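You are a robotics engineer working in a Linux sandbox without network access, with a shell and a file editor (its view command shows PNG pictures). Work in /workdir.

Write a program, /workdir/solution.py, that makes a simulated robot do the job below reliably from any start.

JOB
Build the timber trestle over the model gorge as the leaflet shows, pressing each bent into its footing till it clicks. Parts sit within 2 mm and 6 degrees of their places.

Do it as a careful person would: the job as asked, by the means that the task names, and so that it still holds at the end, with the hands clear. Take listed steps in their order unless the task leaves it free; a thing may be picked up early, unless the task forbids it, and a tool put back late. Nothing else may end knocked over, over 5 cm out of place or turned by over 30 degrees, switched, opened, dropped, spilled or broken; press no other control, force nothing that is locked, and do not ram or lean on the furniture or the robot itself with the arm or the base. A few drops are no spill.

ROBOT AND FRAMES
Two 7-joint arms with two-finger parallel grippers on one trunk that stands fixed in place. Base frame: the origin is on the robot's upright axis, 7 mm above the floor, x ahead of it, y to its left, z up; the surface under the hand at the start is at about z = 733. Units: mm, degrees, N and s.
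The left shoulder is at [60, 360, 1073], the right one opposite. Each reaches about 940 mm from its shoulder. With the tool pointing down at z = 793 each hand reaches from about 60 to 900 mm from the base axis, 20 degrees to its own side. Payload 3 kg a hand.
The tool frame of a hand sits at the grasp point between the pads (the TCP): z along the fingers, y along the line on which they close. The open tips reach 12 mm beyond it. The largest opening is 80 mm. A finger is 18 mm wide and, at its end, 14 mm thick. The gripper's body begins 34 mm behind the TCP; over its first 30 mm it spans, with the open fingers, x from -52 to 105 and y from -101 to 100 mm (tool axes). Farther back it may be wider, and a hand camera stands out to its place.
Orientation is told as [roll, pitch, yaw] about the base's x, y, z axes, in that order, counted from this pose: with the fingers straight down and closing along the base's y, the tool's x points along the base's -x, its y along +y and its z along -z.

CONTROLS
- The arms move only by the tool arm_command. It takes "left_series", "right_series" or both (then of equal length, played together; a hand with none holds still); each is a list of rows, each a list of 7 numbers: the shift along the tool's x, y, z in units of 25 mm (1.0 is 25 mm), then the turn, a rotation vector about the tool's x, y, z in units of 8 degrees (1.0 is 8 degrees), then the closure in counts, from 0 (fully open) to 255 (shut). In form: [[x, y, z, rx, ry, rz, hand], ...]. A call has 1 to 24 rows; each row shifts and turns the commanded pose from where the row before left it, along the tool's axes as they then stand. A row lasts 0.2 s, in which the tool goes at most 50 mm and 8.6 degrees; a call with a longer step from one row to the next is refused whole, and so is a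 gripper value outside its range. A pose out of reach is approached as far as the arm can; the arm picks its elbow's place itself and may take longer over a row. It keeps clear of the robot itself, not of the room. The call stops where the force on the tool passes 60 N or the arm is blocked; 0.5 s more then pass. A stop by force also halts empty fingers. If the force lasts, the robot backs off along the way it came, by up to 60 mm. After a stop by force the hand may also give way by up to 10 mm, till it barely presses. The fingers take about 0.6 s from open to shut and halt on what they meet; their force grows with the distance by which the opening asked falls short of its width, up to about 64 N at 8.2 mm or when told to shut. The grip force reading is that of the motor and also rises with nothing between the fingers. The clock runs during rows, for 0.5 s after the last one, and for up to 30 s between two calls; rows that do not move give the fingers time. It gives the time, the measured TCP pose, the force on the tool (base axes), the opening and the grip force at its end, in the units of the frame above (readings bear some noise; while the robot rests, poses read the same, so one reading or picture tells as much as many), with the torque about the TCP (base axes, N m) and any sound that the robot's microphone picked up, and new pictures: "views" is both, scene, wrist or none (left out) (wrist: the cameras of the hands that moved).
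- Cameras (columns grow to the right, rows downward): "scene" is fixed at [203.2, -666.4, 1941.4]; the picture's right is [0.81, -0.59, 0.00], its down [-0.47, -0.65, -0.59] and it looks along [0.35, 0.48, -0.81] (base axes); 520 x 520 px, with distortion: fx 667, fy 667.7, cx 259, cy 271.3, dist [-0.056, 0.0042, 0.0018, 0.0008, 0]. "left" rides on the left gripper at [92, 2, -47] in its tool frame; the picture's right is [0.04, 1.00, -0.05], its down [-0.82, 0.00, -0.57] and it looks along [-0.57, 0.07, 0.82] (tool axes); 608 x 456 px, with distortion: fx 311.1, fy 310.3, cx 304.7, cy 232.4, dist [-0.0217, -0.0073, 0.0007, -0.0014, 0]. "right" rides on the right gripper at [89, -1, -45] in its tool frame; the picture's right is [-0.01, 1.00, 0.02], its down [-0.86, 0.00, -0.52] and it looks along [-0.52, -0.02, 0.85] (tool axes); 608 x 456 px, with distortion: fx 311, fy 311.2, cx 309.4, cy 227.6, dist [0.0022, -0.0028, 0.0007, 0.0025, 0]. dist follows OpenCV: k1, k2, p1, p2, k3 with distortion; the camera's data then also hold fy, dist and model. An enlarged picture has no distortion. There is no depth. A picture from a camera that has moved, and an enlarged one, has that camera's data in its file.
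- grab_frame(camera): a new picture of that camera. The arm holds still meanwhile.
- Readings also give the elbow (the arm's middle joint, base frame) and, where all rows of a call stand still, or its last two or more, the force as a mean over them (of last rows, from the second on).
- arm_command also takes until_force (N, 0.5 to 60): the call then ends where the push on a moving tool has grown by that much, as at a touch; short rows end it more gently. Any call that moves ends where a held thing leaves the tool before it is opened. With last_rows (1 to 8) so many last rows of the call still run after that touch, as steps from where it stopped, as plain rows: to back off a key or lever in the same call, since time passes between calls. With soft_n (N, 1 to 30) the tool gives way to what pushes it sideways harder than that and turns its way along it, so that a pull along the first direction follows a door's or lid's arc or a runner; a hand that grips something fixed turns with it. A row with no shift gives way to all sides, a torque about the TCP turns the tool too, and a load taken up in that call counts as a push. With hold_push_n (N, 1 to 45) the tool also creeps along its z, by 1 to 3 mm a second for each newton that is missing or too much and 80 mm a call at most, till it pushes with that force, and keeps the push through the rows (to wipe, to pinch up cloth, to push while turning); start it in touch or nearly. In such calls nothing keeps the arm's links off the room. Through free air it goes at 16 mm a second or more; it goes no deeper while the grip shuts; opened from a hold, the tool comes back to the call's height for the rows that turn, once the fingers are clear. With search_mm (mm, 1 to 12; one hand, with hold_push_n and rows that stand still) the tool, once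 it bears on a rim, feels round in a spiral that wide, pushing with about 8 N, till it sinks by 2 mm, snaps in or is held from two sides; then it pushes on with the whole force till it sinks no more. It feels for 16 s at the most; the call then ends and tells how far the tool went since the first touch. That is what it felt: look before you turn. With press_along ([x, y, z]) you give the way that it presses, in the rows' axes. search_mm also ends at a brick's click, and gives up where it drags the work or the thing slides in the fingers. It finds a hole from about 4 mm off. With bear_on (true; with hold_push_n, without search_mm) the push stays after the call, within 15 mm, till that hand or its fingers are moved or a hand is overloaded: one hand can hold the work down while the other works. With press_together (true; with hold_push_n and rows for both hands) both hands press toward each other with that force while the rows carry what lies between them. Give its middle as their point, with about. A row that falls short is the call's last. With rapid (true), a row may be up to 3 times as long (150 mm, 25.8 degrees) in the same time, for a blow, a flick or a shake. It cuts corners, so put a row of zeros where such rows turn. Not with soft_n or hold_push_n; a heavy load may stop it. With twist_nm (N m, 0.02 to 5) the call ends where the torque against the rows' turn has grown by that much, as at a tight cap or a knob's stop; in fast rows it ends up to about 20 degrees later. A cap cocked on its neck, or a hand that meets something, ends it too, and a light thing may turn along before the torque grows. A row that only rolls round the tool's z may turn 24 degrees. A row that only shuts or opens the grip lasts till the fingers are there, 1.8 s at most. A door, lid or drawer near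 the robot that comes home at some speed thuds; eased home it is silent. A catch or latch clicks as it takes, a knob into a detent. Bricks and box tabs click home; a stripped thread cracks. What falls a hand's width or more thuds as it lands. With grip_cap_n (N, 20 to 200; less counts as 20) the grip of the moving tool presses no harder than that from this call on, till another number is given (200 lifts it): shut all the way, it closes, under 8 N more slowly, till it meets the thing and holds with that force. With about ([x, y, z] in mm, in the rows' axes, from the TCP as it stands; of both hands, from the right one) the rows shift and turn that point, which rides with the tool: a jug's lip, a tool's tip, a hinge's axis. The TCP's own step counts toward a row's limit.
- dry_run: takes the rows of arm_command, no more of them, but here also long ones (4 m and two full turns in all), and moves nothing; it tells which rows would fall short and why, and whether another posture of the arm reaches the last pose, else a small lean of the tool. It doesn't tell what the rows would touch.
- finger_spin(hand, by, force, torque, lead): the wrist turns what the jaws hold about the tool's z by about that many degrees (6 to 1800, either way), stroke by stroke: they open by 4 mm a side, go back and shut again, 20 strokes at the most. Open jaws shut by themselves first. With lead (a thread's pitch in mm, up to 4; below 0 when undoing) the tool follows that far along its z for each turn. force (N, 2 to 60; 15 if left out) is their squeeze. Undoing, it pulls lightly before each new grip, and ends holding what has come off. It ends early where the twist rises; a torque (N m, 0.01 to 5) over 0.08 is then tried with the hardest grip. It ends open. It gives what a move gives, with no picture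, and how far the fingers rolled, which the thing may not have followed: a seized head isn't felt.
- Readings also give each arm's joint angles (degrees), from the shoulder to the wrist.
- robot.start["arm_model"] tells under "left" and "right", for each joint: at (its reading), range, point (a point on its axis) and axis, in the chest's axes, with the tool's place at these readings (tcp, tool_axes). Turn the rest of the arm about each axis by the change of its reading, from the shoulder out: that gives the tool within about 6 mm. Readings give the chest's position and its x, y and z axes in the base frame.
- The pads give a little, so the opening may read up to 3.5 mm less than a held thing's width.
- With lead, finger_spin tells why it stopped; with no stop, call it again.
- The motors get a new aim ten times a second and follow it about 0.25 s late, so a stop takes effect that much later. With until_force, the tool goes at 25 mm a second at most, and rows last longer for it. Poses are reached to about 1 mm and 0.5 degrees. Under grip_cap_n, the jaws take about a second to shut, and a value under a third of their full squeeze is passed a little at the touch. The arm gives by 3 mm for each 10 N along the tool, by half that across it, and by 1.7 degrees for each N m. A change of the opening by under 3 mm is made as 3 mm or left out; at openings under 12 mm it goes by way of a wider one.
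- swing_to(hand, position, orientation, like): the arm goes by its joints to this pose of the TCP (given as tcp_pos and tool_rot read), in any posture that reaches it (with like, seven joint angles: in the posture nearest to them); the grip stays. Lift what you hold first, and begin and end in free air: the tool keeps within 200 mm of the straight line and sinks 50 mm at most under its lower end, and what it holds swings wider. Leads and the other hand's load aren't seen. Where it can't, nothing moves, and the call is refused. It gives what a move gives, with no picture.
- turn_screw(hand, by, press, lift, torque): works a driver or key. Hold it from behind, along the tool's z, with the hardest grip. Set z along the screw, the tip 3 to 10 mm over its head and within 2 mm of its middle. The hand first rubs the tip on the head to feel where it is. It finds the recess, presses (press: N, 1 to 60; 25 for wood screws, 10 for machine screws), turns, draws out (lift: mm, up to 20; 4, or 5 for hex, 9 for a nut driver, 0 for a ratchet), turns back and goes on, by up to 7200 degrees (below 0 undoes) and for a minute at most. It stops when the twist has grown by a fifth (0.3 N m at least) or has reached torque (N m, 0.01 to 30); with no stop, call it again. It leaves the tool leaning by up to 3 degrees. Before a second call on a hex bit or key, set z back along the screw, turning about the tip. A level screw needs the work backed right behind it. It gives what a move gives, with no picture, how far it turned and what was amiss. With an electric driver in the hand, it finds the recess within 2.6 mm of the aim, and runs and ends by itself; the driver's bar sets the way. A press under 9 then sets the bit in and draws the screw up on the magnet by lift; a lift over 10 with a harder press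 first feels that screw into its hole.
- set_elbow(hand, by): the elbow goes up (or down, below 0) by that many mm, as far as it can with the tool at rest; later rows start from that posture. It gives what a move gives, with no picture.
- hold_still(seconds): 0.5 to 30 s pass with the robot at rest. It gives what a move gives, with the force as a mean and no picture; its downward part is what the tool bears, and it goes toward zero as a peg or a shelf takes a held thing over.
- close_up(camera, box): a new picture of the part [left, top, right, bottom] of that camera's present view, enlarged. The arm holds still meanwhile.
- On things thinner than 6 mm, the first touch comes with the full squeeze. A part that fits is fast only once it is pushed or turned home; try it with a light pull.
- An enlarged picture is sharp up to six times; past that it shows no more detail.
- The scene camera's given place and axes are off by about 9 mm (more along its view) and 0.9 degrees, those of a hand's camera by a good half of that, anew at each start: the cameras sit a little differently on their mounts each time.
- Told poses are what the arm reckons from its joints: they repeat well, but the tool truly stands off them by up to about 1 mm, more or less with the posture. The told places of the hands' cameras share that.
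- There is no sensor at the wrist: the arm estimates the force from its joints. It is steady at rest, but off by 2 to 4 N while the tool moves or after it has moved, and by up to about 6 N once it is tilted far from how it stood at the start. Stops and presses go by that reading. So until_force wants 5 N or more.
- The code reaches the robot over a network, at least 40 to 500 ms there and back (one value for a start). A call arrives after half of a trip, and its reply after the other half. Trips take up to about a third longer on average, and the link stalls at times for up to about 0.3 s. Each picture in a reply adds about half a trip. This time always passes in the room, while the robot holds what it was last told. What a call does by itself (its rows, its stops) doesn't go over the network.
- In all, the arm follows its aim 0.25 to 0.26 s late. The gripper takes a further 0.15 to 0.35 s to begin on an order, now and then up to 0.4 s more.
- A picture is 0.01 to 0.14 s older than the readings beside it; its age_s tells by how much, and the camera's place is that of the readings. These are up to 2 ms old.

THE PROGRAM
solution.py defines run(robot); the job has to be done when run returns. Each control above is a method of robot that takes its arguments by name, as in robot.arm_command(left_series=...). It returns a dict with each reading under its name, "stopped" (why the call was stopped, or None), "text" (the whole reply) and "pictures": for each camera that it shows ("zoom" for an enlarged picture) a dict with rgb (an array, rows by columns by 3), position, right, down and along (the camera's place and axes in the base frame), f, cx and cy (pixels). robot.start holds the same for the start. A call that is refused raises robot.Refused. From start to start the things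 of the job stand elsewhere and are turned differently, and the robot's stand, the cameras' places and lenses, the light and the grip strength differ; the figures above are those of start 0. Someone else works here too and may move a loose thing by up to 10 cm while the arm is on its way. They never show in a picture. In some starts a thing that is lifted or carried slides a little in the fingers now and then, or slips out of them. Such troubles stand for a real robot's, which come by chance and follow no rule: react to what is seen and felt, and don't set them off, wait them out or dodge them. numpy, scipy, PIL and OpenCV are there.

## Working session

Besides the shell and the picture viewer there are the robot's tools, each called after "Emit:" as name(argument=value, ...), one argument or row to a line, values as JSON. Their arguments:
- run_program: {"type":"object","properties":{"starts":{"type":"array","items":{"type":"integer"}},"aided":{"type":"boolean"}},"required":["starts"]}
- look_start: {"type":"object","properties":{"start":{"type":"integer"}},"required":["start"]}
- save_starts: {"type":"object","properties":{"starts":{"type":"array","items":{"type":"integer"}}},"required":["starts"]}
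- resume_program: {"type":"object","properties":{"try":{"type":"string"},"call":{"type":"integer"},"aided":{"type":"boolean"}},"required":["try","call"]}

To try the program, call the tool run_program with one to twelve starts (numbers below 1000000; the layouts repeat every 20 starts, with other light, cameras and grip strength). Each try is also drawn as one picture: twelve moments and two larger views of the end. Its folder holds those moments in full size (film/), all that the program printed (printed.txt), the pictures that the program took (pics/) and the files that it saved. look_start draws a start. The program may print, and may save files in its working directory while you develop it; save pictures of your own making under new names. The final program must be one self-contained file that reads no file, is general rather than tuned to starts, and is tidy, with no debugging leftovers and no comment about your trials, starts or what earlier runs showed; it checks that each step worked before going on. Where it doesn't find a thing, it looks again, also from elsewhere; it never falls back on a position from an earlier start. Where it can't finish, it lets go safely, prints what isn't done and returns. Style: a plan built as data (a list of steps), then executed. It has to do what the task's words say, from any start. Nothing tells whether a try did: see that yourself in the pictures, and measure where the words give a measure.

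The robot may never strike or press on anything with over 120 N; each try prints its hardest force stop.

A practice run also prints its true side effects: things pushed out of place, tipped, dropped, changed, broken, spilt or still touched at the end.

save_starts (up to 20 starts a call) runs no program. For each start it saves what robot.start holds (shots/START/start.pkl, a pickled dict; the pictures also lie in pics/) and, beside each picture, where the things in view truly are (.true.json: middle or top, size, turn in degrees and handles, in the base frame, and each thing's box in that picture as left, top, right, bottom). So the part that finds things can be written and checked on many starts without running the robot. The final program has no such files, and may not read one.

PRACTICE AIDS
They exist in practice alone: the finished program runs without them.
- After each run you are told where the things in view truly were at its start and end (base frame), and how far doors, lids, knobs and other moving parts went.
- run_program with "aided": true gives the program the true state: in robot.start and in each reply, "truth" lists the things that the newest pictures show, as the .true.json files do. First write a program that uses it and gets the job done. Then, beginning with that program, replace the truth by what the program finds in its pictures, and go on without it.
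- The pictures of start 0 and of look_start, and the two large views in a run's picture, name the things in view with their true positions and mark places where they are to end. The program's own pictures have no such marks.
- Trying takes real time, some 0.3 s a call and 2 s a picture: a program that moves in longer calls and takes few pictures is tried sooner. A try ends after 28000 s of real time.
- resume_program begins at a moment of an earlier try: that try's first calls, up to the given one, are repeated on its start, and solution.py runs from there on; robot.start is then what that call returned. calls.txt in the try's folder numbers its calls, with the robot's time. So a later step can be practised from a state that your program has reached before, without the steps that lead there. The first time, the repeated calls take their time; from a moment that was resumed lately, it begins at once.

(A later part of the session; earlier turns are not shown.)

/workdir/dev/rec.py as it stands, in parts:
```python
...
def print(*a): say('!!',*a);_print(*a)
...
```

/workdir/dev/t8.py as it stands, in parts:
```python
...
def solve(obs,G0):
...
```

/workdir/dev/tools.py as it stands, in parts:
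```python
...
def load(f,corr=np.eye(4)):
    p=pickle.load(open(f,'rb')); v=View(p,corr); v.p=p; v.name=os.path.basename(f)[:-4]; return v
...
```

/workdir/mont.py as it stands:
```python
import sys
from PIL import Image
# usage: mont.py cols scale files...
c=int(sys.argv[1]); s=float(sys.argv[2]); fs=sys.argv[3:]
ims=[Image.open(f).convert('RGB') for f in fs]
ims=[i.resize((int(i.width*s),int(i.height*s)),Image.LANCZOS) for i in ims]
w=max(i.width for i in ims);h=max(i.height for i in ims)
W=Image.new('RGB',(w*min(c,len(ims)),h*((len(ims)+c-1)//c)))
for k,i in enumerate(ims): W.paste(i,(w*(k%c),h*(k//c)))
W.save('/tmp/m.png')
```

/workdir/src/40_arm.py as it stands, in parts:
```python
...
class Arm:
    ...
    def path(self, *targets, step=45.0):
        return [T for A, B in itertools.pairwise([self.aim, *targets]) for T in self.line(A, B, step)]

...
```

```bash
cd /workdir && cat src/80_build.py dev/rec.py dev/mk.sh dev/lg.sh
```

```text
# ---------------------------------------------------------------- building

# Shifts with which a part is offered to its place, one after the other.
OFFERS = ((0, 0), (0, 0), (0, 0), (-0.6, 0.5), (0.6, -0.5), (-0.6, -0.5), (0.6, 0.5))


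class Builder(Surveyor):
    """Takes the parts and builds them in."""

    def __init__(self, robot):
        super().__init__(robot)
        self.plan, self.tried, self.setbacks = [], [], 0
        self.held = None

    # Taking, carrying and setting down

    def first_possible(self, grasps):
        """The cheapest of the grasps that the arm can go through with. Those like one already tried cost more."""
        for grasp in grasps:
            grasp.price += sum(20 * np.all(np.less(gap(grasp.take, take), (3, 12))) for take in self.tried)
        for grasp in sorted(grasps, key=lambda grasp: grasp.price):
            above = shift(z=100) @ grasp.take
            self.make_room(grasp.arm)
            if grasp.arm.can_follow(above, grasp.take, above, shift(z=40) @ grasp.put, shift(z=-8) @ grasp.put):
                say('  GRASP', grasp.part.kind.name, grasp.arm.name, round(grasp.price), 'rough' * grasp.rough, 'from', grasp.part.middle.round(), round(lean(grasp.part.at)), grasp.arm.attitude(grasp.take).round(), grasp.arm.attitude(grasp.put).round(), round(grasp.width), round(grasp.opening - grasp.width), 'to', grasp.goal[:3, 3].round(), round(lean(grasp.goal)))
                return grasp
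            say('     dry run failed', round(grasp.price))
        return None

    def look_again(self, grasp):
        """From just above a part, check that it is still there and refine its pose."""
        arm, part, kind, covers = grasp.arm, grasp.part, grasp.part.kind, self.site.covers(grasp.part)
        arm.set_opening(FULL_OPENING)
        for rise in (50, 100, 160):
            tool = shift(z=rise) @ grasp.take
            if rise > 100 and not arm.can_follow(tool):
                return
            self.travel(arm, tool)
            view = arm.shoot(part.corners, 12)
            if view.sees(apply(part.at, kind.core), covers).mean() > 0.2:
                turn = np.degrees(1 / kind.shape.radius)
                at, fit = fit_part(kind, [view], part.at, (1, 1, 0.3, 0.2 * turn, 0.2 * turn, turn),
                                   (2.5, 1.5, 1, 0.6), covers, tries=3)
                say('   pregrasp', rise, fit.values[:6], round(fit.score, 2))
                if fit.score < 0.45:
                    part.doubt = FAR
                    raise Setback("it is no longer where it was")
                part.at = at
                return

    def pick(self, grasp):
        arm = grasp.arm
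        grasp.part.sure = False
        self.tried.append(grasp.take)
        self.look_again(grasp)
        take = grasp.take
        way = unit((0, 0, 1) - take[2, 1] * take[:3, 1])
        arm.set_opening(grasp.opening)
        arm.settle(pose(22 * way) @ take)
        if not arm.go(pose(20 * way) @ take, take, step=4, rest=1, until_force=9):
            arm.go(pose(50 * way) @ arm.aim)
            raise Setback("the fingers met something")
        arm.move_fingers(0)
        say('   closed', apply(inverse(take), arm.at[:3, 3]), arm.opening, round(grasp.width, 1), arm.force)
        grasp.usual_hold = grasp.hold = grasp.hold @ pose(apply(inverse(take), arm.at[:3, 3]) * (1, 0, 1))
        if not grasp.holds() or not arm.go(shift(z=14) @ arm.aim, step=4, until_force=18):
            arm.move_fingers(max(grasp.opening, arm.opening + 2 * RELEASE_GAP))
            arm.go(pose(50 * way) @ arm.aim, step=15)
            raise Setback("it did not come up with the fingers")
        self.held = grasp
        self.check_hold()

    def check_hold(self):
        grasp = self.held
        grasp.part.at = grasp.arm.at @ inverse(grasp.hold)
        if not grasp.holds():
            raise Setback("it slipped in the fingers")

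    def carry(self, rise):
        """Bring the part over its goal, with room to spare in case it turns in the fingers."""
        grasp, part = self.held, self.held.part
        load = apply(inverse(grasp.hold), part.kind.skin)
        load = np.concatenate([apply(turned(y=angle), load) for angle in (-6, 6)])
        self.travel(grasp.arm, shift(z=rise + part.kind.shape.radius / 10) @ grasp.put, load, part)
        self.check_hold()

    def release(self):
        """Open the fingers and lift them off the part; then shut them, to feel that it has stayed behind."""
        grasp, arm, part = self.held, self.held.arm, self.held.part
        part.at = arm.at @ inverse(grasp.hold)
        clear = max(50, part.corners[:, 2].max() + 30 - arm.at[2, 3])
        arm.move_fingers(max(grasp.width, arm.opening) + 2 * RELEASE_GAP)
        arm.go(*[shift(z=rise) @ arm.aim for rise in (3, 8, 14, 22, 34, clear)])
        arm.move_fingers(0)
        if not arm.empty:
            raise Setback("it clings to a finger")
        self.held = None

    def set_down(self):
        """Put the part on the table."""
        grasp = self.held
        self.carry(12)
        grasp.arm.settle(shift(z=10) @ grasp.put)
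        grasp.arm.lower(grasp.put, 6)
        say('   set down', grasp.arm.at[:3, 3] - grasp.put[:3, 3], grasp.arm.opening)
        self.release()
        grasp.part.askew = False

    def let_go(self):
        """Lower whatever the hand still has onto a free spot. If it is gone, it will be looked for below the hand."""
        if not self.held:
            return
        site, grasp, arm, part = self.site, self.held, self.held.arm, self.held.part
        part.at, part.doubt = arm.at @ inverse(grasp.hold), FAR
        arm.move_fingers(0)
        if arm.empty:
            self.held = None
            return
        relief, load = site.relief(part), apply(inverse(grasp.hold), part.kind.skin)
        spot = free_spot(site, relief, sorted(self.arms, key=lambda other: other is not arm), part.kind)
        tools = [(price, goal @ grasp.hold) for price, goal in resting_goals(site, spot, part)]
        tools = [(price + arm.effort(tool) + crowding(site, relief, arm, tool, [(0, grasp.width)])[0], tool)
                 for price, tool in tools]
        tools = (tool for price, tool in sorted(tools, key=lambda option: option[0])
                 if price < DEAREST and self.route(arm, shift(z=30) @ tool, load + (0, 0, 15), part))
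        tool = next(tools, tool_pose(spot + (0, 0, max(FINGER_TIP, load[:, 2].max()))))
        self.travel(arm, shift(z=30) @ tool, load + (0, 0, 15), part)
        arm.lower(tool, 6)
        self.release()
        part.doubt = NEAR

    # Building in

    def see_hold(self):
        """Measure where the part in the fingers is against the gorge, and so how it is held; if enough of it shows."""
        self.check_hold()
        grasp, arm, part, kind = self.held, self.held.arm, self.held.part, self.held.part.kind
        views, covers = self.views_under(arm, part), self.site.covers(part)
        turn = np.degrees(1 / min(kind.shape.radius, 50))

        def fit_held(hold):
            return fit_part(kind, views, arm.at @ inverse(hold), (1.5, 0.7, 1.5, 0.6 * turn, 2 * turn, 0.8 * turn),
                            (3, 2, 1.2, 0.7, 0.5), covers, pivot=arm.at @ shift(z=PAD_MIDDLE))

        at, fit = fit_held(grasp.usual_hold)
        if sum(fit.counts) < 60:
            say('   hidden', fit.counts)
            return
        slides = np.random.default_rng(0).normal(size=(50, 6)) * (1, 0, 0.6, 0, turn, 0) * np.c_[np.linspace(1.5, 7, 50)]
        holds = [*(roll @ grasp.hold for roll in kind.rolls), *(grasp.hold @ nudged(np.eye(4), slide) for slide in slides)]
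        for k, hold in enumerate(holds):
            if fit.score < 0.72 - 0.004 * k:
                other_at, other = fit_held(hold)
                if other.score > max(fit.score + 0.05, 0.48) and other.evidence > fit.evidence + 12:
                    at, fit, grasp.usual_hold = other_at, other, inverse(other_at) @ arm.at
                    say('     slid', k, round(fit.score, 2))
        say('   in hand', (D := inverse(arm.at) @ at @ grasp.hold)[:3, 3], spin_of(D), np.round(fit.scores, 2), fit.counts, 'off', at[:3, 3] - grasp.goal[:3, 3], spin_of(at @ inverse(grasp.goal)))
        if fit.score < 0.42:
            raise Setback("it cannot be made out in the fingers")
        part.at, grasp.hold = at, inverse(at) @ arm.at

    def line_up(self, height):
        """Bring the part to a height over its goal, as the cameras see the two."""
        grasp, arm = self.held, self.held.arm
        for _ in range(4):
            before = grasp.put
            self.see_hold()
            if np.all(np.less(gap(shift(z=height) @ grasp.put, arm.at), (1.5, 1))) and gap(before, grasp.put)[0] < 0.6:
                return
            room, _ = crowding(self.site, self.site.relief(grasp.part), arm, shift(z=1.5) @ grasp.put, [(0, grasp.width + 2)])
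            if arm.effort(grasp.put, 718) + room == np.inf:
                raise Setback("it has slid too far in the fingers")
            if gap(grasp.put, arm.at)[1] > 4:
                self.carry(height + 6)
            else:
                arm.settle(shift(z=height) @ grasp.put)

    def seat(self, step):
        """Lower the part until it has gone into its place, and let go. Each try allows for how the last ones strayed."""
        grasp, arm, depth = self.held, self.held.arm, step.depth * self.site.scale
        self.carry(depth + 8)
        self.clicks.clear()
        stray = np.zeros(2)
        for tries, offer in enumerate(OFFERS, 1):
            self.line_up(depth + 2)
            target = shift(*(offer - stray)) @ grasp.put
            arm.lower(target, 6)
            stray += ((arm.at - target)[:2, 3].clip(-1.5, 1.5) - stray) / min(tries, 2)
            say('   touch', arm.at[:3, 3] - target[:3, 3], spin_of(arm.at @ inverse(target)), arm.force, len(self.clicks))
            if depth - 2.2 < arm.at[2, 3] - target[2, 3] < depth + 1:
                arm.lower(target, 11)
                say('   again', arm.at[:3, 3] - target[:3, 3], spin_of(arm.at @ inverse(target)), arm.force, len(self.clicks))
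            if self.clicks:
                break
            self.see_hold()
            if np.all(np.less(grasp.part.misfit(grasp.goal, 30), (1.3, depth - 1.3))):
                break
            arm.go(shift(z=depth + 7) @ arm.aim, step=2, rest=3)
        else:
            raise Setback("it does not go in")
        self.release()

    def press_home(self, bent):
        """Press on the top of a bent with the shut fingers, held straight down."""
        top = apply(bent.at, (0, 0, bent.kind.shape.high[2] + FINGER_TIP))
        options = [(arm, tool_pose(top, heading(bent.at) + yaw)) for arm in self.arms for yaw in (0, 180)]
        arm, tool = min(options, key=lambda one: one[0].effort(one[1]) + np.dot(gap(one[1], one[0].aim), (0.02, 0.03)))
        arm.set_opening(0)
        self.travel(arm, shift(z=12) @ tool)
        arm.settle(shift(z=4) @ tool)
        arm.press(tool)
        arm.go(shift(z=45) @ arm.aim, step=12)

    def sits_right(self, part, arm):
        """Look from two sides whether a built part under that hand is in its place."""
        site, kind, turn = self.site, part.kind, np.degrees(1 / part.kind.shape.radius)
        arm.move_fingers(FULL_OPENING)
        views = self.views_under(arm, part)
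        at, fit = fit_part(kind, views, part.at, (1, 1, 1, turn, turn, turn), (2.5, 1.5, 0.8, 0.5), site.covers(part), 8)
        tint = site.search(kind, views, askew=True, but=part).rate(at[None])[0]
        misfit = [*Part(kind, at).misfit(part.at), gap(at, part.at)[1]]
        say('   CHECK', fit.values[:6], np.round(fit.scores, 2), np.round(misfit, 2), round(tint, 2))
        return fit.score > 0.45 and tint > 0.12 and np.all(np.less(misfit, (2.5, 1.8, 5)))

    # The actions of the plan. Each returns whether its step is done.

    def clear(self, step):
        """Move the loose parts of a kind to a free spot, if the trestle would later keep the hands from them."""
        site, kind = self.site, self.site.kinds[step.part]
        fits = [other for other in self.plan if other.action == "fit"]
        standing = [Part(site.kinds[other.part], site.place(other)) for other in fits[:fits.index(replace(step, action="fit"))]]

        def near(part):
            return min(np.linalg.norm((part.middle - other.middle)[:2]) for other in standing) < 150

        if not site.lacks(kind) and all(part.fit.score > 0.6 and not near(part) for part in site.loose(kind)):
            return True
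        for part in filter(near, self.locate(kind, kind.count)):
            later = min((grasp.price for grasp in plan_moves(site, self.arms, part, site.place(step), standing)), default=DEAREST)
            if grasp := self.first_possible(plan_detours(site, site.relief(part), self.arms, part, later - 10)):
                self.pick(grasp)
                self.set_down()
                return False
        return True

    def fit(self, step):
        """Take a part of the right kind and build it in; if need be, first put it where it is easier to take.

        After a setback all loose ones are looked for, and one that has come to lie on the gorge is taken first.
        """
        site, kind, goal = self.site, self.site.kinds[step.part], self.site.place(step)
        parts = self.locate(kind, site.unbuilt(kind) if self.setbacks else 1)
        parts = [part for part in parts if site.over_gorge(part)] or parts
        grasp = self.first_possible([grasp for part in parts for grasp in plan_moves(site, self.arms, part, goal)])
        if not grasp:
            site.mistaken += parts
            site.parts = [part for part in site.parts if part not in parts]
            raise Setback("no hand can take it")
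        self.pick(grasp)
        if gap(grasp.goal, goal)[0] > 1:
            self.set_down()
            return False
        self.seat(step)
        grasp.part.at, grasp.part.built = grasp.goal, True
        return True

    def press(self, step):
        """Press a bent into its footing until it clicks. If no click is heard, look whether it is home."""
        for _ in range(2):
            if (bent := self.site.built_in(step)) and not self.clicks:
                self.press_home(bent)
        return bool(bent and self.clicks) or self.check(step)

    def check(self, step):
        """Look whether a part sits in its place, if need be a second time from elsewhere. Fit it anew if not."""
        part = self.site.built_in(step)
        if not part:
            self.fit(step)
            return False
        above = part.middle + (0, 0, part.kind.shape.middle[2] + 65)
        looks = [(arm, tool_pose(above, heading(self.site.at) + yaw, -8)) for arm in self.arms for yaw in (0, -35, 35)]
        looks.sort(key=lambda look: look[0].effort(look[1]))
        looks[:0] = [(arm, arm.aim) for arm in self.arms if np.linalg.norm(arm.aim[:3, 3] - above) < 45]
        for arm, tool in looks[:2]:
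            if tool is not arm.aim:
                self.travel(arm, tool)
            if self.sits_right(part, arm):
                return True
        part.built, part.askew = False, True
        raise Setback("it does not sit right")

    def execute(self, step):
        say('STEP', step)
        self.tried, self.setbacks, troubled = [], 0, False
        for _ in range(14):
            try:
                if troubled:
                    self.let_go()
                    self.follow_board()
                    troubled = False
                if getattr(self, step.action)(step):
                    return
            except Setback as setback:
                print(f"Setback ({step}): {setback}.")
                self.setbacks, troubled = self.setbacks + 1, True
        raise Failure(f"it was not possible to {step}")

    def build(self):
        self.find_gorge()
        say('gorge', self.site.at[:3, 3], heading(self.site.at), self.site.scale, [round(s.weight ** .5, 2) for s in self.sightings])
        self.plan = make_plan(self.read_leaflet())
        self.site.find_clutter(self.survey())
        while self.plan:
            self.execute(self.plan[0])
            del self.plan[0]

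    def withdraw(self):
        """Put down what is still held, and take the hands clear."""
        for _ in range(3):
            with suppress(Setback, Failure):
                self.let_go()
        for arm in list(self.busy):
            with suppress(Setback):
                self.park(arm)


def run(robot):
    builder = Builder(robot)
    try:
        builder.build()
        print("The trestle is built.")
    except (Setback, Failure) as failure:
        print(f"Stopped: {failure}. Not done: {'; '.join(map(str, builder.plan)) or 'the whole trestle'}.")
    finally:
        builder.withdraw()

# ---- development recorder (not part of the final program)
import pickle as _pk, time as _time
np.set_printoptions(precision=2,suppress=True,linewidth=200)
_LIMIT=5400;_OUT=[];_LOG=[];_TXT=[];_B=[];_T0=_time.time()
def say(*a): _TXT.append(f'[{len(_LOG):3} {_time.time()-_T0:4.0f}] '+' '.join(map(str,a)))
_print=print
def print(*a): say('!!',*a);_print(*a)
_shoot=Arm.shoot
def _rec_shoot(self,*a,**k):
    b=self.at;v=_shoot(self,*a,**k);s=_B[0].site
    _LOG.append(dict(arm=self.name,told=v.told,f=v.f,centre=v.centre,at=self.at,opening=self.opening,correction=self.correction,grey=v.grey,fits=[],truth=_TR[-1],
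        site=s and (s.at,s.scale,s.leaflet and s.leaflet.solids,[(p.kind.name,p.at,p.built) for p in s.parts])))
    v.number=len(_LOG)
    return v
Arm.shoot=_rec_shoot
_fit_edges=fit_edges
def fit_edges(sights,poses_of,*a,**k):
    f=_fit_edges(sights,poses_of,*a,**k)
    for (v,shape,_),T in zip(sights,poses_of(f.values)):
        if hasattr(v,'number'): _LOG[v.number-1]['fits'].append((shape.radius,T,f.score))
    return f
_init=Surveyor.__init__
def _rec_init(self,robot): _B.append(self);_init(self,robot)
Surveyor.__init__=_rec_init
_follow=Arm.follow;_note=Arm.note
def _rec_note(self,reply):
    _note(self,reply);self.text=reply['text'];self.stopped=reply.get('stopped');self.joints=[reply[n+'_joint angles'] for n in ('left','right')],[reply[n+'_elbow'] for n in ('left','right')];self.heard=' '.join(l for l in self.text.splitlines() if l.startswith('heard'))
Arm.note=_rec_note
def _rec_follow(self,poses,**o):
    if _time.time()-_T0>_LIMIT and not _OUT: _OUT.append(1);raise Failure('DEV TIME LIMIT')
    try: return _follow(self,poses,**o)
    finally:
        self.most=max(getattr(self,'most',0),self.wound)
        if self.stopped and 'as was asked' not in self.stopped or not self.stopped and (gap(self.at,poses[-1])[0]>6 and len(poses)>2) or self.heard and 'snap' not in self.heard or 'short' in self.text:
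            say('   ** MOVE',self.name,self.stopped,self.heard,self.at[:3,3],poses[-1][:3,3],self.attitude(poses[-1]),self.force,self.opening,self.joints[0][self.side<0],[l for l in self.text.splitlines() if 'short' in l])
_unwind=Arm.unwind
def _rec_unwind(self):
    j,a=self.joints[0][self.side<0],self.at[:3,3].round();_unwind(self);say('     unwind',self.name,a,np.round(j),np.round(self.joints[0][self.side<0]),self.stopped)
Arm.unwind=_rec_unwind
Arm.follow=_rec_follow
_find=Site.find_parts
def _rec_find(self,*a,**k):
    r=_find(self,*a,**k);say('   found',*[f'{p.kind.name[:5]}{p.middle.round().astype(int).tolist()}L{lean(p.at):.0f}:{p.fit.score:.2f}' for p in r]);return r
Site.find_parts=_rec_find
_run=run
_TR=[None]
class _Proxy:
    def __init__(s,r): s.r=r
    def __getattr__(s,n): return getattr(s.r,n)
    def close_up(s,**k):
        x=s.r.close_up(**k);_TR.append(x.get('truth'));return x
def run(robot):
    robot=_Proxy(robot)
    try: _run(robot)
    except Exception:
        import traceback;print(traceback.format_exc())
    finally:
        s=_B[0].site
        _pk.dump(dict(views=_LOG,truth=robot.start.get('truth'),extra=None,clutter=s and s.clutter.heights[::3,::3].astype(np.float16)),open('log.pkl','wb'))
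        say('cpu',_time.process_time(),'MB',__import__('resource').getrusage(0).ru_maxrss//1024,'most wound',[a.most for a in _B[0].arms]);open('log.txt','w').write('\n'.join(_TXT)+'\n')
cd /workdir; cat src/*.py dev/rec.py > solution.py; python3 -c "import solution"
#!/bin/sh
# lg.sh RUNDIR_OR_START FROM TO : compact log between picture numbers
d=$(ls -d /workdir/runs/*_start$1 2>/dev/null | tail -1); [ -z "$d" ] && d=$1
grep -v -e 'dry run' -e settle -e align -e '  press' $d/log.txt | sed 's/  */ /g; s/\[ /[/g; s/ \]/]/g' | awk -v a=${2:-0} -v b=${3:-9999} '{n=substr($1,2)+0; if(n>=a&&n<=b)print}' | cut -c1-${4:-220}
```

```bash
cd /workdir && cat src/50_site.py; ls runs/028_start85/pics runs/028_start82/pics; cat runs/028_start85/pics/010_left.json
```

```text
# ---------------------------------------------------------------- what is known of the work

# How far round its last known place a part is looked for: at first, and once it has been moved or dropped.
NEAR, FAR = 45.0, 125.0


@dataclass(eq=False)
class Part:
    """tint: how well its colour matched; askew: it need not lie flat; sure: its pose is known from close by."""
    kind: Kind
    at: np.ndarray
    fit: Fit = None
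    tint: float = 1.0
    askew: bool = False
    sure: bool = False
    built: bool = False
    doubt: float = NEAR

    @property
    def middle(self):
        return apply(self.at, self.kind.shape.middle)

    @property
    def corners(self):
        return apply(self.at, self.kind.hull.corners)

    def misfit(self, goal, within=np.inf):
        """How far its underside, as far as that is within a distance of its middle, lies beside and above the goal."""
        corners = self.kind.hull.corners
        off = apply(self.at - goal, corners[corners[:, 2] < 0.1].clip(-within, within))
        return np.linalg.norm(off[:, :2].mean(0)), off[:, 2].max()

    def overlaps(self, other):
        """Whether the two go deeper into each other than errors and the pegs of a built part allow."""
        return any(a.kind.hull.distance(apply(inverse(a.at) @ b.at, b.kind.skin)).min() < (-5 if other.built else -1.5)
                   or a.kind.hull.distance(apply(inverse(a.at), [b.middle]))[0] < 0
                   for a, b in ((self, other), (other, self)))


class Relief:
    """The height of whatever stands on each square millimetre in front of the robot."""
    CORNER, SIZE = np.array([150, -750]), np.array([1100, 1500])

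    def __init__(self, heights):
        self.heights = np.full(self.SIZE, heights, np.float32)
        self._widened = {}

    def cells(self, points):
        return (points[:, :2] - self.CORNER).round().astype(int).clip(0, self.SIZE - 1)

    def add(self, shapes, at):
        self._widened = {}
        for solid in (apply(at, solid) for shape in shapes for solid in shape.solids):
            cells = self.cells(solid.reshape(-1, 3))
            window = tuple(slice(a, b + 1) for a, b in zip(cells.min(0), cells.max(0)))
            planes = faces(solid)
            rise = np.where(np.abs(planes[:, 2]) < 1e-6, 1e-6, planes[:, 2])
            cuts = -((np.moveaxis(np.mgrid[window], 0, -1) + self.CORNER) @ planes[:, :2].T + planes[:, 3]) / rise
            top, bottom = cuts[..., rise > 0].min(2), cuts[..., rise < 0].max(2)
            self.heights[window] = np.maximum(self.heights[window], np.where(top > bottom, top, 0))

    def clearance(self, points, margin):
        """How far the lowest of the points is above everything within the margin around it."""
        if margin not in self._widened:
            self._widened[margin] = cv2.dilate(self.heights, disc(margin))
        return (points[:, 2] - self._widened[margin][tuple(self.cells(points).T)]).min()


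class Site:
    """The gorge on its board, the leaflet, the parts, and the heights of whatever else stands about."""

    def __init__(self, at, scale):
        self.at, self.scale = at, scale
        self.kinds = make_kinds(scale)
        self.gorge, self.bulk = gorge_shape(scale), gorge_bulk(scale)
        self.board = Shape([scale * fixture_solids()[0]], drawn=0)
        self.holders = [Shape([scale * solid for solid in holder], drawn=0) for holder in holder_solids()]
        self.table = at[2, 3] - BOARD_THICKNESS * scale
        self.leaflet = None
        self.parts, self.mistaken = [], []
        self.clutter = Relief(self.table - 50)
        self.ground = self.lay_ground()

    def lay_ground(self):
        ground = Relief(self.table)
        ground.add([self.gorge, Shape([self.scale * solid for solid in fixture_solids()], drawn=0)], self.at)
        ground.add([self.leaflet] if self.leaflet else [], np.eye(4))
        return ground

    def move(self, at):
        """The board has slid, and all that is on it."""
        for part in self.parts:
            if self.off_board([part.middle[:2]])[0] < 0:
                part.at, part.sure = at @ inverse(self.at) @ part.at, False
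        self.at = at
        self.ground = self.lay_ground()

    def point(self, x, y, z=0.0):
        return apply(self.at, self.scale * np.array([x, y, z], float))

    def place(self, step):
        return pose(self.point(*step.place), self.at[:3, :3])

    def off_board(self, spots):
        """How far (x, y) spots lie outside the board; negative on it."""
        local = apply(inverse(self.at), np.c_[spots, np.zeros(len(spots))])
        return np.maximum(self.board.low - local, local - self.board.high)[:, :2].max(1)

    def add_leaflet(self, at, scale):
        self.leaflet = Shape([apply(at, scale * slab([(-3, -5), (185, -5), (185, 249), (143.5, 249)], -200, 200))], drawn=0)
        self.ground = self.lay_ground()

    def covers(self, but=None):
        return [(self.bulk, self.at, -0.5), (self.leaflet, np.eye(4), 0.0),
                *[(holder, self.at, -0.6) for holder in self.holders],
                *[(part.kind.hull, part.at, -0.2) for part in self.parts if part is not but]]

    def relief(self, but=None, more=()):
        relief = Relief(self.ground.heights)
        for part in [*self.parts, *more]:
            if part is not but:
                relief.add([part.kind.hull], part.at)
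        return relief

    def loose(self, kind):
        return [part for part in self.parts if part.kind is kind and not part.built]

    def built_in(self, step):
        return next((part for part in self.parts if part.built and gap(part.at, self.place(step))[0] < 1), None)

    def lacks(self, kind):
        return sum(part.kind is kind for part in self.parts) < kind.count

    def unbuilt(self, kind):
        return kind.count - sum(part.kind is kind and part.built for part in self.parts)

    def over_gorge(self, part):
        return np.all(np.abs(apply(inverse(self.at), part.middle)[:2]) < self.gorge.high[:2] + 5)

    def search(self, kind, views, askew=False, but=None):
        """A search for parts of a kind by what has their colour and is unlike the bare board. Askew ones may be darker."""
        board, masks = apply(self.at, grid((*self.board.middle[:2], 0), (115, 290, 0), 8)), []
        colour = COLOURS[kind.colour] + askew * np.array([(-0.4, 0, 0), (0.4, 0, 0.04)])
        for view in views:
            masks.append(view.likeness(*colour))
            if len(bare := board[view.sees(board, self.covers())]) > 60:
                masks[-1] *= 1 - view.likeness(view.tone(bare) - view.grey, (0.36, 0.04, 0.06))
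        return Search(kind.sketch, kind.core, views, masks, self.covers(but))

    def fitted(self, kind, search, guesses, askew=False):
        """Parts fitted to the pictures from the guesses, but for those that lie inside something else."""
        turn, parts = np.degrees(2 / kind.shape.radius), []
        leeway = (2.5, 2.5, 2.5, *np.degrees(2 / kind.shape.radii)) if askew else (2, 2, 0.7, 0.2 * turn, 0.2 * turn, turn)
        for guess in guesses:
            at, fit = fit_part(kind, search.views, guess, leeway, (4, 2.5, 1.5, 1, 0.7), self.covers(), 5 if askew else 1,
                               guess @ pose(kind.shape.middle) if askew else None, lengthwise=50)
            if kind.socket and abs(lean(at) - 90) < 35 and socket_is_opposite(kind, search.views, at, self.covers()):
                at = at @ shift(z=kind.shape.high[2]) @ turned(x=180)
            inside = min(shape.distance(apply(inverse(there) @ at, kind.skin)).min()
                         for shape, there in ((self.bulk, self.at), (self.board, self.at), (self.leaflet, np.eye(4))))
            part = Part(kind, at, fit, search.rate(at[None])[0], askew)
            if min(inside, part.corners[:, 2].min() - self.table) > -4 and min(fit.score, part.tint) > 0.4 and not any(map(part.overlaps, self.parts)):
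                parts.append(part)
        return parts

    def resting(self, kind, search, middle, half, rests):
        """Poses in which a part of a kind may be lying flat on the board or the table."""
        spots = grid(middle[:2], half, 4)
        outside = self.off_board(spots)
        raised = kind.raised * np.all(np.abs(spots - self.point(*np.mean(TRACK_STAND, 0))[:2]) < (22, 70), 1)
        places = np.r_[np.c_[spots, np.full(len(spots), self.table)][outside > 0],
                       np.c_[spots, self.at[2, 3] + raised][outside < 4]]
        turn = np.degrees(2 / kind.shape.radius)
        guesses = []
        for rest in rests:
            some = search.promising(places + apply(rest, kind.core.mean(0)) * (0, 0, 1))
            sweep = 360 / len(kind.twins) if rest is kind.rests[0] else 360
            turns = [turned(z=yaw) @ rest for yaw in np.arange(0, sweep, 2 * turn)]
            guesses += search.find(turns, places[some], 2.5, (2, 2, 0, 0, 0, turn), 2 if kind.raised else 6)
        return guesses

    def leaning(self, kind, search, middle, half):
        """Poses in which a part of a kind may be lying any way round. A long one is also tried slid and rolled."""
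        points = grid((*middle[:2], self.table + 60), (*half, 58), 5)
        points = points[search.promising(points)]
        points = points[self.board.distance(apply(inverse(self.at), points)) > 2]
        turns = [pose(turn=R) @ pose(-kind.core.mean(0)) for R in Rotation.random(2500, random_state=0).as_matrix()]
        guesses = search.find(turns, np.random.default_rng(0).permutation(points)[:400], 3, (2, 2, 3, 6, 6, 6), 8)
        if guesses and (length := kind.shape.radius) > 3 * kind.shape.radii[1]:
            turns = [guess @ shift(y=y) @ turned(y=roll) for guess in guesses
                     for y in np.arange(-0.8 * length, 0.8 * length, 8) for roll in range(-90, 90, 15)]
            turns = [turn for turn in turns if apply(turn, kind.hull.corners)[:, 2].min() > self.table - 12]
            guesses = search.find(turns or guesses, grid((0, 0, 0), (4, 4, 4), 4), 2.5, (2, 2, 2, *[150 / length] * 3), 6)
            guesses += [guess @ shift(z=kind.sketch.high[2]) @ turned(y=180) for guess in guesses]
        return guesses

    def candidates(self, kind, views, middle, half, thorough):
        search = self.search(kind, views)
        usual = len(kind.rests) if kind.shape.radius < 26 else 1
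        flat = self.resting(kind, search, middle, half, kind.rests[:usual])
        found = self.fitted(kind, search, flat)

        def unclear():
            return thorough and not any(part.fit.score > 0.7 for part in found)

        if unclear():
            fallen = self.resting(kind, search, middle, half, kind.rests[usual:])
            found += self.fitted(kind, search, fallen)
            if unclear():
                search = self.search(kind, views, askew=True)
                found += self.fitted(kind, search, flat + fallen + self.leaning(kind, search, middle, half), askew=True)
        return found

    def find_parts(self, views, middle, half, wanted=None):
        """Find the loose parts within a region anew. Those of the wanted kind may lie any way round."""
        former = [part for part in self.parts if not part.built and np.all(np.abs(part.corners - middle)[:, :2] < half)]
        self.parts = [part for part in self.parts if part not in former]
        known = len(self.parts)
        for colour in ("sleepers", "light timber", "dark timber", "red", "stone"):
            hints = [again for part in former if part.kind.colour == colour
                     for again in self.fitted(part.kind, self.search(part.kind, views, part.askew), [part.at], part.askew)]
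            if wanted and wanted.colour != colour:
                self.admit([part for part in hints if part.fit.score > 0.55])
            while self.admit(hints + [part for kind in self.kinds.values() if kind.colour == colour and self.lacks(kind)
                                      for part in self.candidates(kind, views, middle, half, kind is wanted)]):
                pass
        return self.parts[known:]

    def admit(self, candidates):
        """Take on the best candidate, and further ones as long as they are clear. True if any was taken."""
        known = len(self.parts)
        for part in sorted(candidates, key=self.belief, reverse=True):
            if self.lacks(part.kind) and not any(map(part.overlaps, self.parts)):
                if len(self.parts) > known and part.fit.score < 0.62:
                    break
                self.parts.append(part)
        return len(self.parts) > known

    def belief(self, part):
        """The evidence for a part; less if it is askew, or where a closer look has already shown that none is there."""
        mistakes = sum(np.linalg.norm(part.middle - other.middle) < 15 for other in self.mistaken)
        return part.fit.evidence * part.tint ** 2 * (0.85 if part.askew else 1) / 4 ** mistakes

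    def find_clutter(self, views):
        """Beside the board, a column is taken up as far as no picture shows the bare table through it."""
        spots = grid(self.at[:2, 3], (400, 650), 6)
        spots = np.c_[spots, np.full(len(spots), self.table)]
        apart = np.sort([self.off_board(spots[:, :2]), self.leaflet.distance(spots),
                         *[part.kind.hull.distance(apply(inverse(part.at), spots)) for part in self.parts]], 0)
        spots = spots[(apart[0] > 15) & (apart[0] + apart[1] > 85)]
        levels = np.arange(6, 170, 12)
        blocked, free = np.zeros((2, len(levels), len(spots)), bool)
        for view in views:
            shown = spots[view.sees(spots, self.covers()[:2]) & (spots[:, 0] < self.at[0, 3] + 100)]
            tone = view.tone(shown) - view.grey
            plain = np.linalg.norm(view.tones(1.2) - view.tones(3.5), axis=2) < 0.035
            plain &= cv2.blur(view.likeness(tone, (0.9, 0.07, 0.1)), (3, 3)) > 0.5
            bare = cv2.morphologyEx(cv2.medianBlur(np.uint8(plain), 3), cv2.MORPH_OPEN, disc(round(view.f / 18))) > 0
            for k, level in enumerate(levels):
                points = spots + (0, 0, level)
                seen, through = view.sees(points, self.covers()[:2]), view.read(bare, points)
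                free[k] |= seen & through
                blocked[k] |= seen & ~through
        heights = 12 * np.cumprod(~free, 0).sum(0) * blocked[0]
        self.clutter.add([Shape([block(7, 7, 0, h, spot)], drawn=0) for spot, h in zip(spots, heights) if h > 36],
                         shift(z=self.table))


runs/028_start82/pics:
000_left.json
000_left.png
000_right.json
000_right.png
000_scene.json
000_scene.png
005_left.json
005_left.png
007_left.json
007_left.png
010_left.json
010_left.png
012_left.json
012_left.png

runs/028_start85/pics:
000_left.json
000_left.png
000_right.json
000_right.png
000_scene.json
000_scene.png
005_left.json
005_left.png
007_left.json
007_left.png
010_left.json
010_left.png
012_left.json
012_left.png
{"position": [520.0, 151.2, 1171.3], "right": [0.9121, 0.401, -0.0854], "down": [0.1462, -0.1234, 0.9816], "along": [0.3831, -0.9077, -0.1712], "f": 364.7, "cx": 311.7, "cy": 221.4, "fy": 365.4, "dist": [0.0079, 0.0111, 0.0003, 0.0, 0], "model": "radial", "age_s": 0.032}
```

```bash
cd /workdir && sh dev/mk.sh && python3 mont.py 2 1 runs/028_start85/pics/005_left.png runs/028_start85/pics/007_left.png runs/028_start85/pics/010_left.png runs/028_start85/pics/012_left.png; for n in 005 007 010 012; do cat runs/028_start85/pics/${n}_left.json; echo; done
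```

```text
{"position": [433.9, 333.0, 1153.7], "right": [0.3735, 0.9236, -0.0865], "down": [0.0273, 0.0823, 0.9963], "along": [0.9272, -0.3745, 0.0055], "f": 364.7, "cx": 311.7, "cy": 221.4, "fy": 365.4, "dist": [0.0079, 0.0111, 0.0003, 0.0, 0], "model": "radial", "age_s": 0.027}
{"position": [433.8, 133.1, 1283.9], "right": [0.3732, 0.9237, -0.0862], "down": [0.0268, 0.0822, 0.9963], "along": [0.9274, -0.3741, 0.0059], "f": 364.7, "cx": 311.7, "cy": 221.4, "fy": 365.4, "dist": [0.0079, 0.0111, 0.0003, 0.0, 0], "model": "radial", "age_s": 0.036}
{"position": [520.0, 151.2, 1171.3], "right": [0.9121, 0.401, -0.0854], "down": [0.1462, -0.1234, 0.9816], "along": [0.3831, -0.9077, -0.1712], "f": 364.7, "cx": 311.7, "cy": 221.4, "fy": 365.4, "dist": [0.0079, 0.0111, 0.0003, 0.0, 0], "model": "radial", "age_s": 0.032}
{"position": [339.9, 71.2, 1270.2], "right": [0.9107, 0.4028, -0.0923], "down": [0.1519, -0.1186, 0.9813], "along": [0.3843, -0.9076, -0.1691], "f": 364.7, "cx": 311.7, "cy": 221.4, "fy": 365.4, "dist": [0.0079, 0.0111, 0.0003, 0.0, 0], "model": "radial", "age_s": 0.051}
```

View /tmp/m.png

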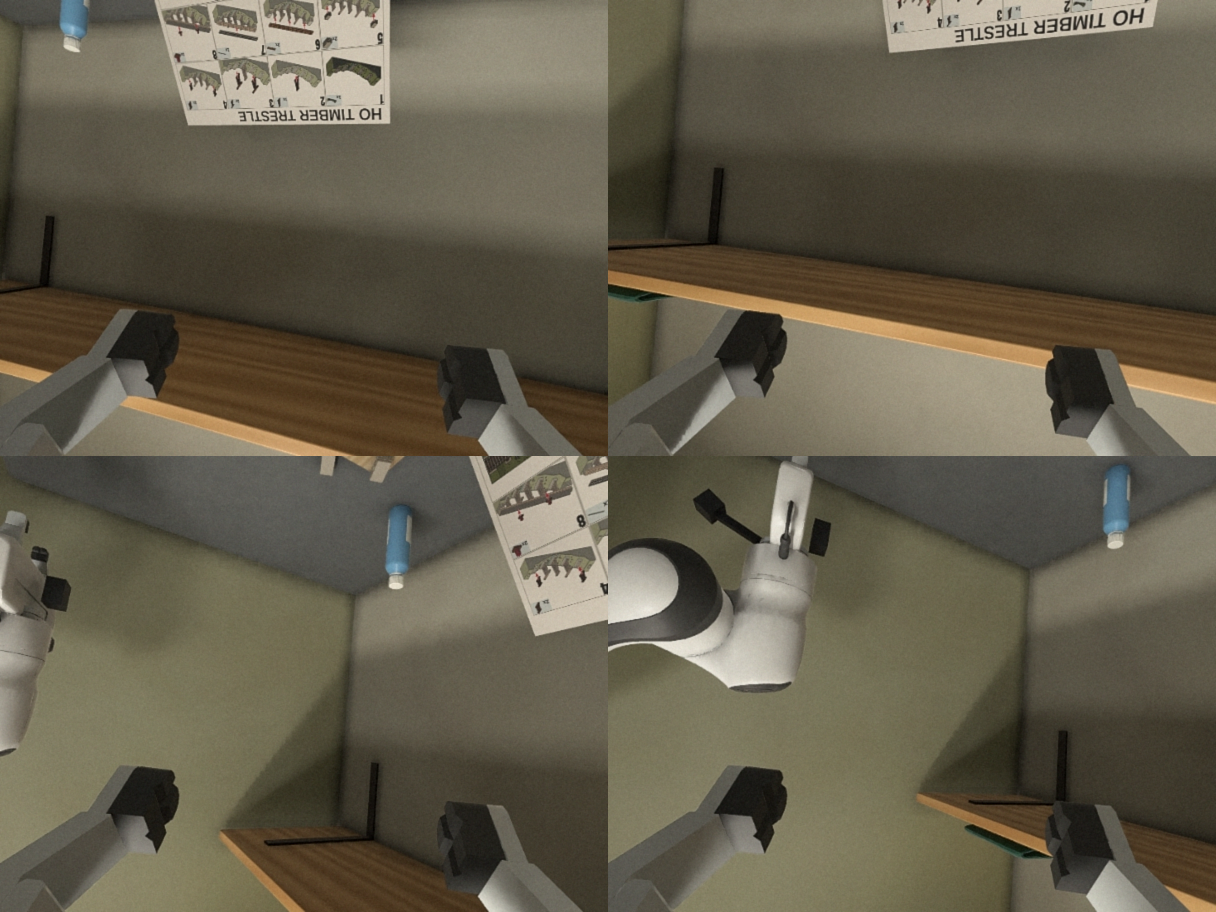

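```bash
cd /workdir && cat > dev/t36.py <<'E'
import json,numpy as np,cv2,sys
def ray(run,n,uv):
    j=json.load(open(f'runs/{run}/pics/{n}_left.json'))
    K=np.array([[j['f'],0,j['cx']],[0,j['fy'],j['cy']],[0,0,1]])
    p=cv2.undistortPoints(np.array([[uv]],float),K,np.array(j['dist']))[0,0]
    d=p[0]*np.array(j['right'])+p[1]*np.array(j['down'])+np.array(j['along'])
    return np.array(j['position']),d/np.linalg.norm(d)
def tri(run,obs):
    A=0;b=0;R=[ray(run,n,uv) for n,uv in obs.items()]
    for o,d in R:
        M=np.eye(3)-np.outer(d,d);A=A+M;b=b+M@o
    x=np.linalg.solve(A,b)
    return x.round(),[round(float(np.linalg.norm(np.cross(x-o,d))),1) for o,d in R]
if __name__=='__main__':
    r='028_start85'
    print('shelf corner',tri(r,{'010':(221,374),'012':(310,338)}))
    print('table corner',tri(r,{'010':(355,138),'012':(422,113)}))
    print('bracket',tri(r,{'005':(45,286),'007':(106,243),'010':(372,382),'012':(453,346)}))
    for n,uvs in {'005':[(0,360),(135,397),(360,452)],'007':[(0,272),(430,346),(607,377)]}.items():
        for uv in uvs:
            o,d=ray(r,n,uv)
            print(n,uv,[(o+d*(z-o[2])/d[2]).round() for z in (1350,1370)])
E
python3 dev/t36.py; python3 mont.py 2 1 runs/028_start82/pics/005_left.png runs/028_start82/pics/007_left.png runs/028_start82/pics/010_left.png runs/028_start82/pics/012_left.png
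```

```text
shelf corner (array([ 703., -735., 1390.]), [2.6, 2.6])
table corner (array([1027., -769.,  724.]), [0.8, 0.8])
bracket (array([1057., -645., 1386.]), [4.1, 6.1, 6.3, 4.0])
005 (0, 360) [array([ 705., -156., 1350.]), array([ 733., -206., 1370.])]
005 (135, 397) [array([ 719.,   40., 1350.]), array([ 748.,   10., 1370.])]
005 (360, 452) [array([ 749.,  269., 1350.]), array([ 781.,  263., 1370.])]
007 (0, 272) [array([ 623., -219., 1350.]), array([ 681., -325., 1370.])]
007 (430, 346) [array([ 654.,  123., 1350.]), array([ 721.,  120., 1370.])]
007 (607, 377) [array([ 664.,  207., 1350.]), array([ 734.,  230., 1370.])]
```

View /tmp/m.png

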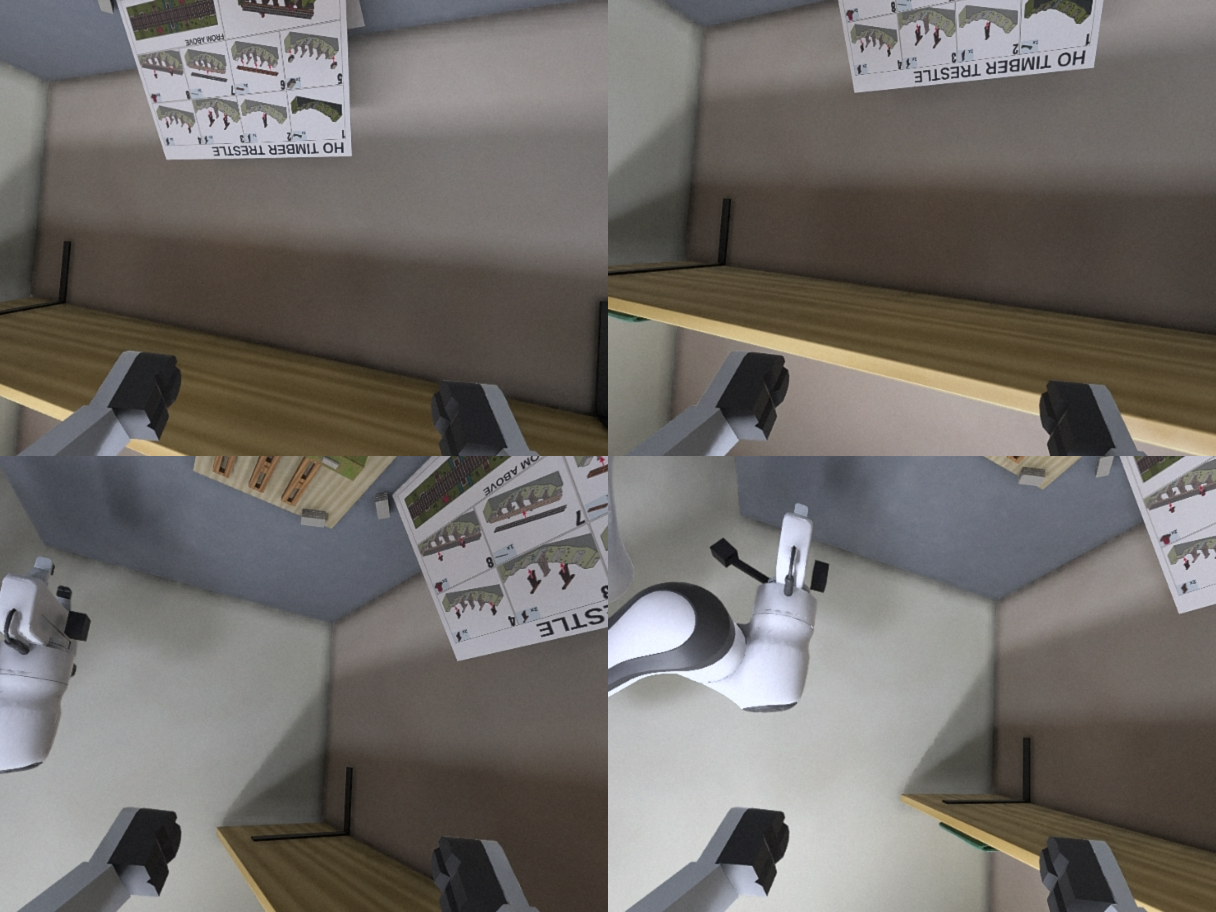

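```bash
cd /workdir && cat > /tmp/a.py <<'E'
import sys;sys.path.insert(0,'dev')
from t36 import *
r='028_start82'
print('shelf corner',tri(r,{'010':(217,371),'012':(292,339)}))
print('table corner',tri(r,{'010':(333,168),'012':(392,144)}))
print('bracket',tri(r,{'005':(62,304),'007':(115,264),'010':(347,378),'012':(419,345)}))
for n,uvs in {'005':[(0,383),(135,440),(170,453)],'007':[(0,297),(430,397),(607,438)]}.items():
    for uv in uvs:
        o,d=ray(r,n,uv)
        print(n,uv,[(o+d*(z-o[2])/d[2]).round() for z in (1375,1385,1395)])
r='028_start85'
for n,uvs in {'005':[(0,360),(135,397),(360,452)],'007':[(0,272),(430,346),(607,377)]}.items():
    for uv in uvs:
        o,d=ray(r,n,uv)
        print(n,uv,[(o+d*(z-o[2])/d[2]).round() for z in (1375,1385,1395)])
E
python3 /tmp/a.py; grep -h gorge runs/023_start8[25]/log.txt | head; for i in 0 1 2 3; do python3 - <<E
import json
t=json.load(open('shots/$i/pics/000_scene.true.json'))
print([ (x.get('name'),x.get('middle') or x.get('top'),x.get('turn')) for x in (t if isinstance(t,list) else t['things']) if not any(k in x.get('name','') for k in ('bent','stringer','abut','platform','track'))])
E
done
```

```text
shelf corner (array([ 679., -776., 1409.]), [0.1, 0.1])
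table corner (array([ 975., -740.,  761.]), [1.1, 1.1])
bracket (array([1004., -638., 1399.]), [4.8, 1.2, 2.2, 3.7])
005 (0, 383) [array([ 669., -182., 1375.]), array([ 679., -204., 1385.]), array([ 689., -227., 1395.])]
005 (135, 440) [array([ 675.,   59., 1375.]), array([ 686.,   47., 1385.]), array([ 696.,   35., 1395.])]
005 (170, 453) [array([ 678.,  103., 1375.]), array([ 689.,   93., 1385.]), array([ 700.,   83., 1395.])]
007 (0, 297) [array([ 626., -303., 1375.]), array([ 646., -350., 1385.]), array([ 666., -396., 1395.])]
007 (430, 397) [array([ 645.,  132., 1375.]), array([ 667.,  132., 1385.]), array([ 690.,  133., 1395.])]
007 (607, 438) [array([ 649.,  216., 1375.]), array([ 672.,  225., 1385.]), array([ 695.,  234., 1395.])]
005 (0, 360) [array([ 740., -218., 1375.]), array([ 754., -243., 1385.]), array([ 768., -268., 1395.])]
005 (135, 397) [array([ 756.,    3., 1375.]), array([ 770.,  -12., 1385.]), array([ 785.,  -27., 1395.])]
005 (360, 452) [array([ 789.,  261., 1375.]), array([ 805.,  258., 1385.]), array([ 821.,  255., 1395.])]
007 (0, 272) [array([ 695., -352., 1375.]), array([ 724., -405., 1385.]), array([ 752., -458., 1395.])]
007 (430, 346) [array([ 738.,  120., 1375.]), array([ 771.,  118., 1385.]), array([ 805.,  117., 1395.])]
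007 (607, 377) [array([ 751.,  235., 1375.]), array([ 786.,  246., 1385.]), array([ 821.,  258., 1395.])]
[ 11   51] gorge [663.35  -9.68 755.66] -2.4382454121183343 0.9864500864342716 [0.96, 0.96, 0.96, 0.96, 0.98, 0.94, 0.96, 0.96, 0.95, 0.96]
[ 11   71] gorge [721.38  22.39 747.25] -6.315941326383333 0.9788403193468321 [0.94, 0.95, 0.94, 0.96, 0.97, 0.96, 0.98, 0.97, 0.95, 0.96]
[('model gorge', None, None), ('trestle board', None, None)]
[('model gorge', None, None), ('trestle board', None, None), ('contact cleaner can', None, None)]
[('model gorge', None, None), ('trestle board', None, None)]
[('model gorge', None, None), ('trestle board', None, None), ('trestle leaflet', None, None)]
```

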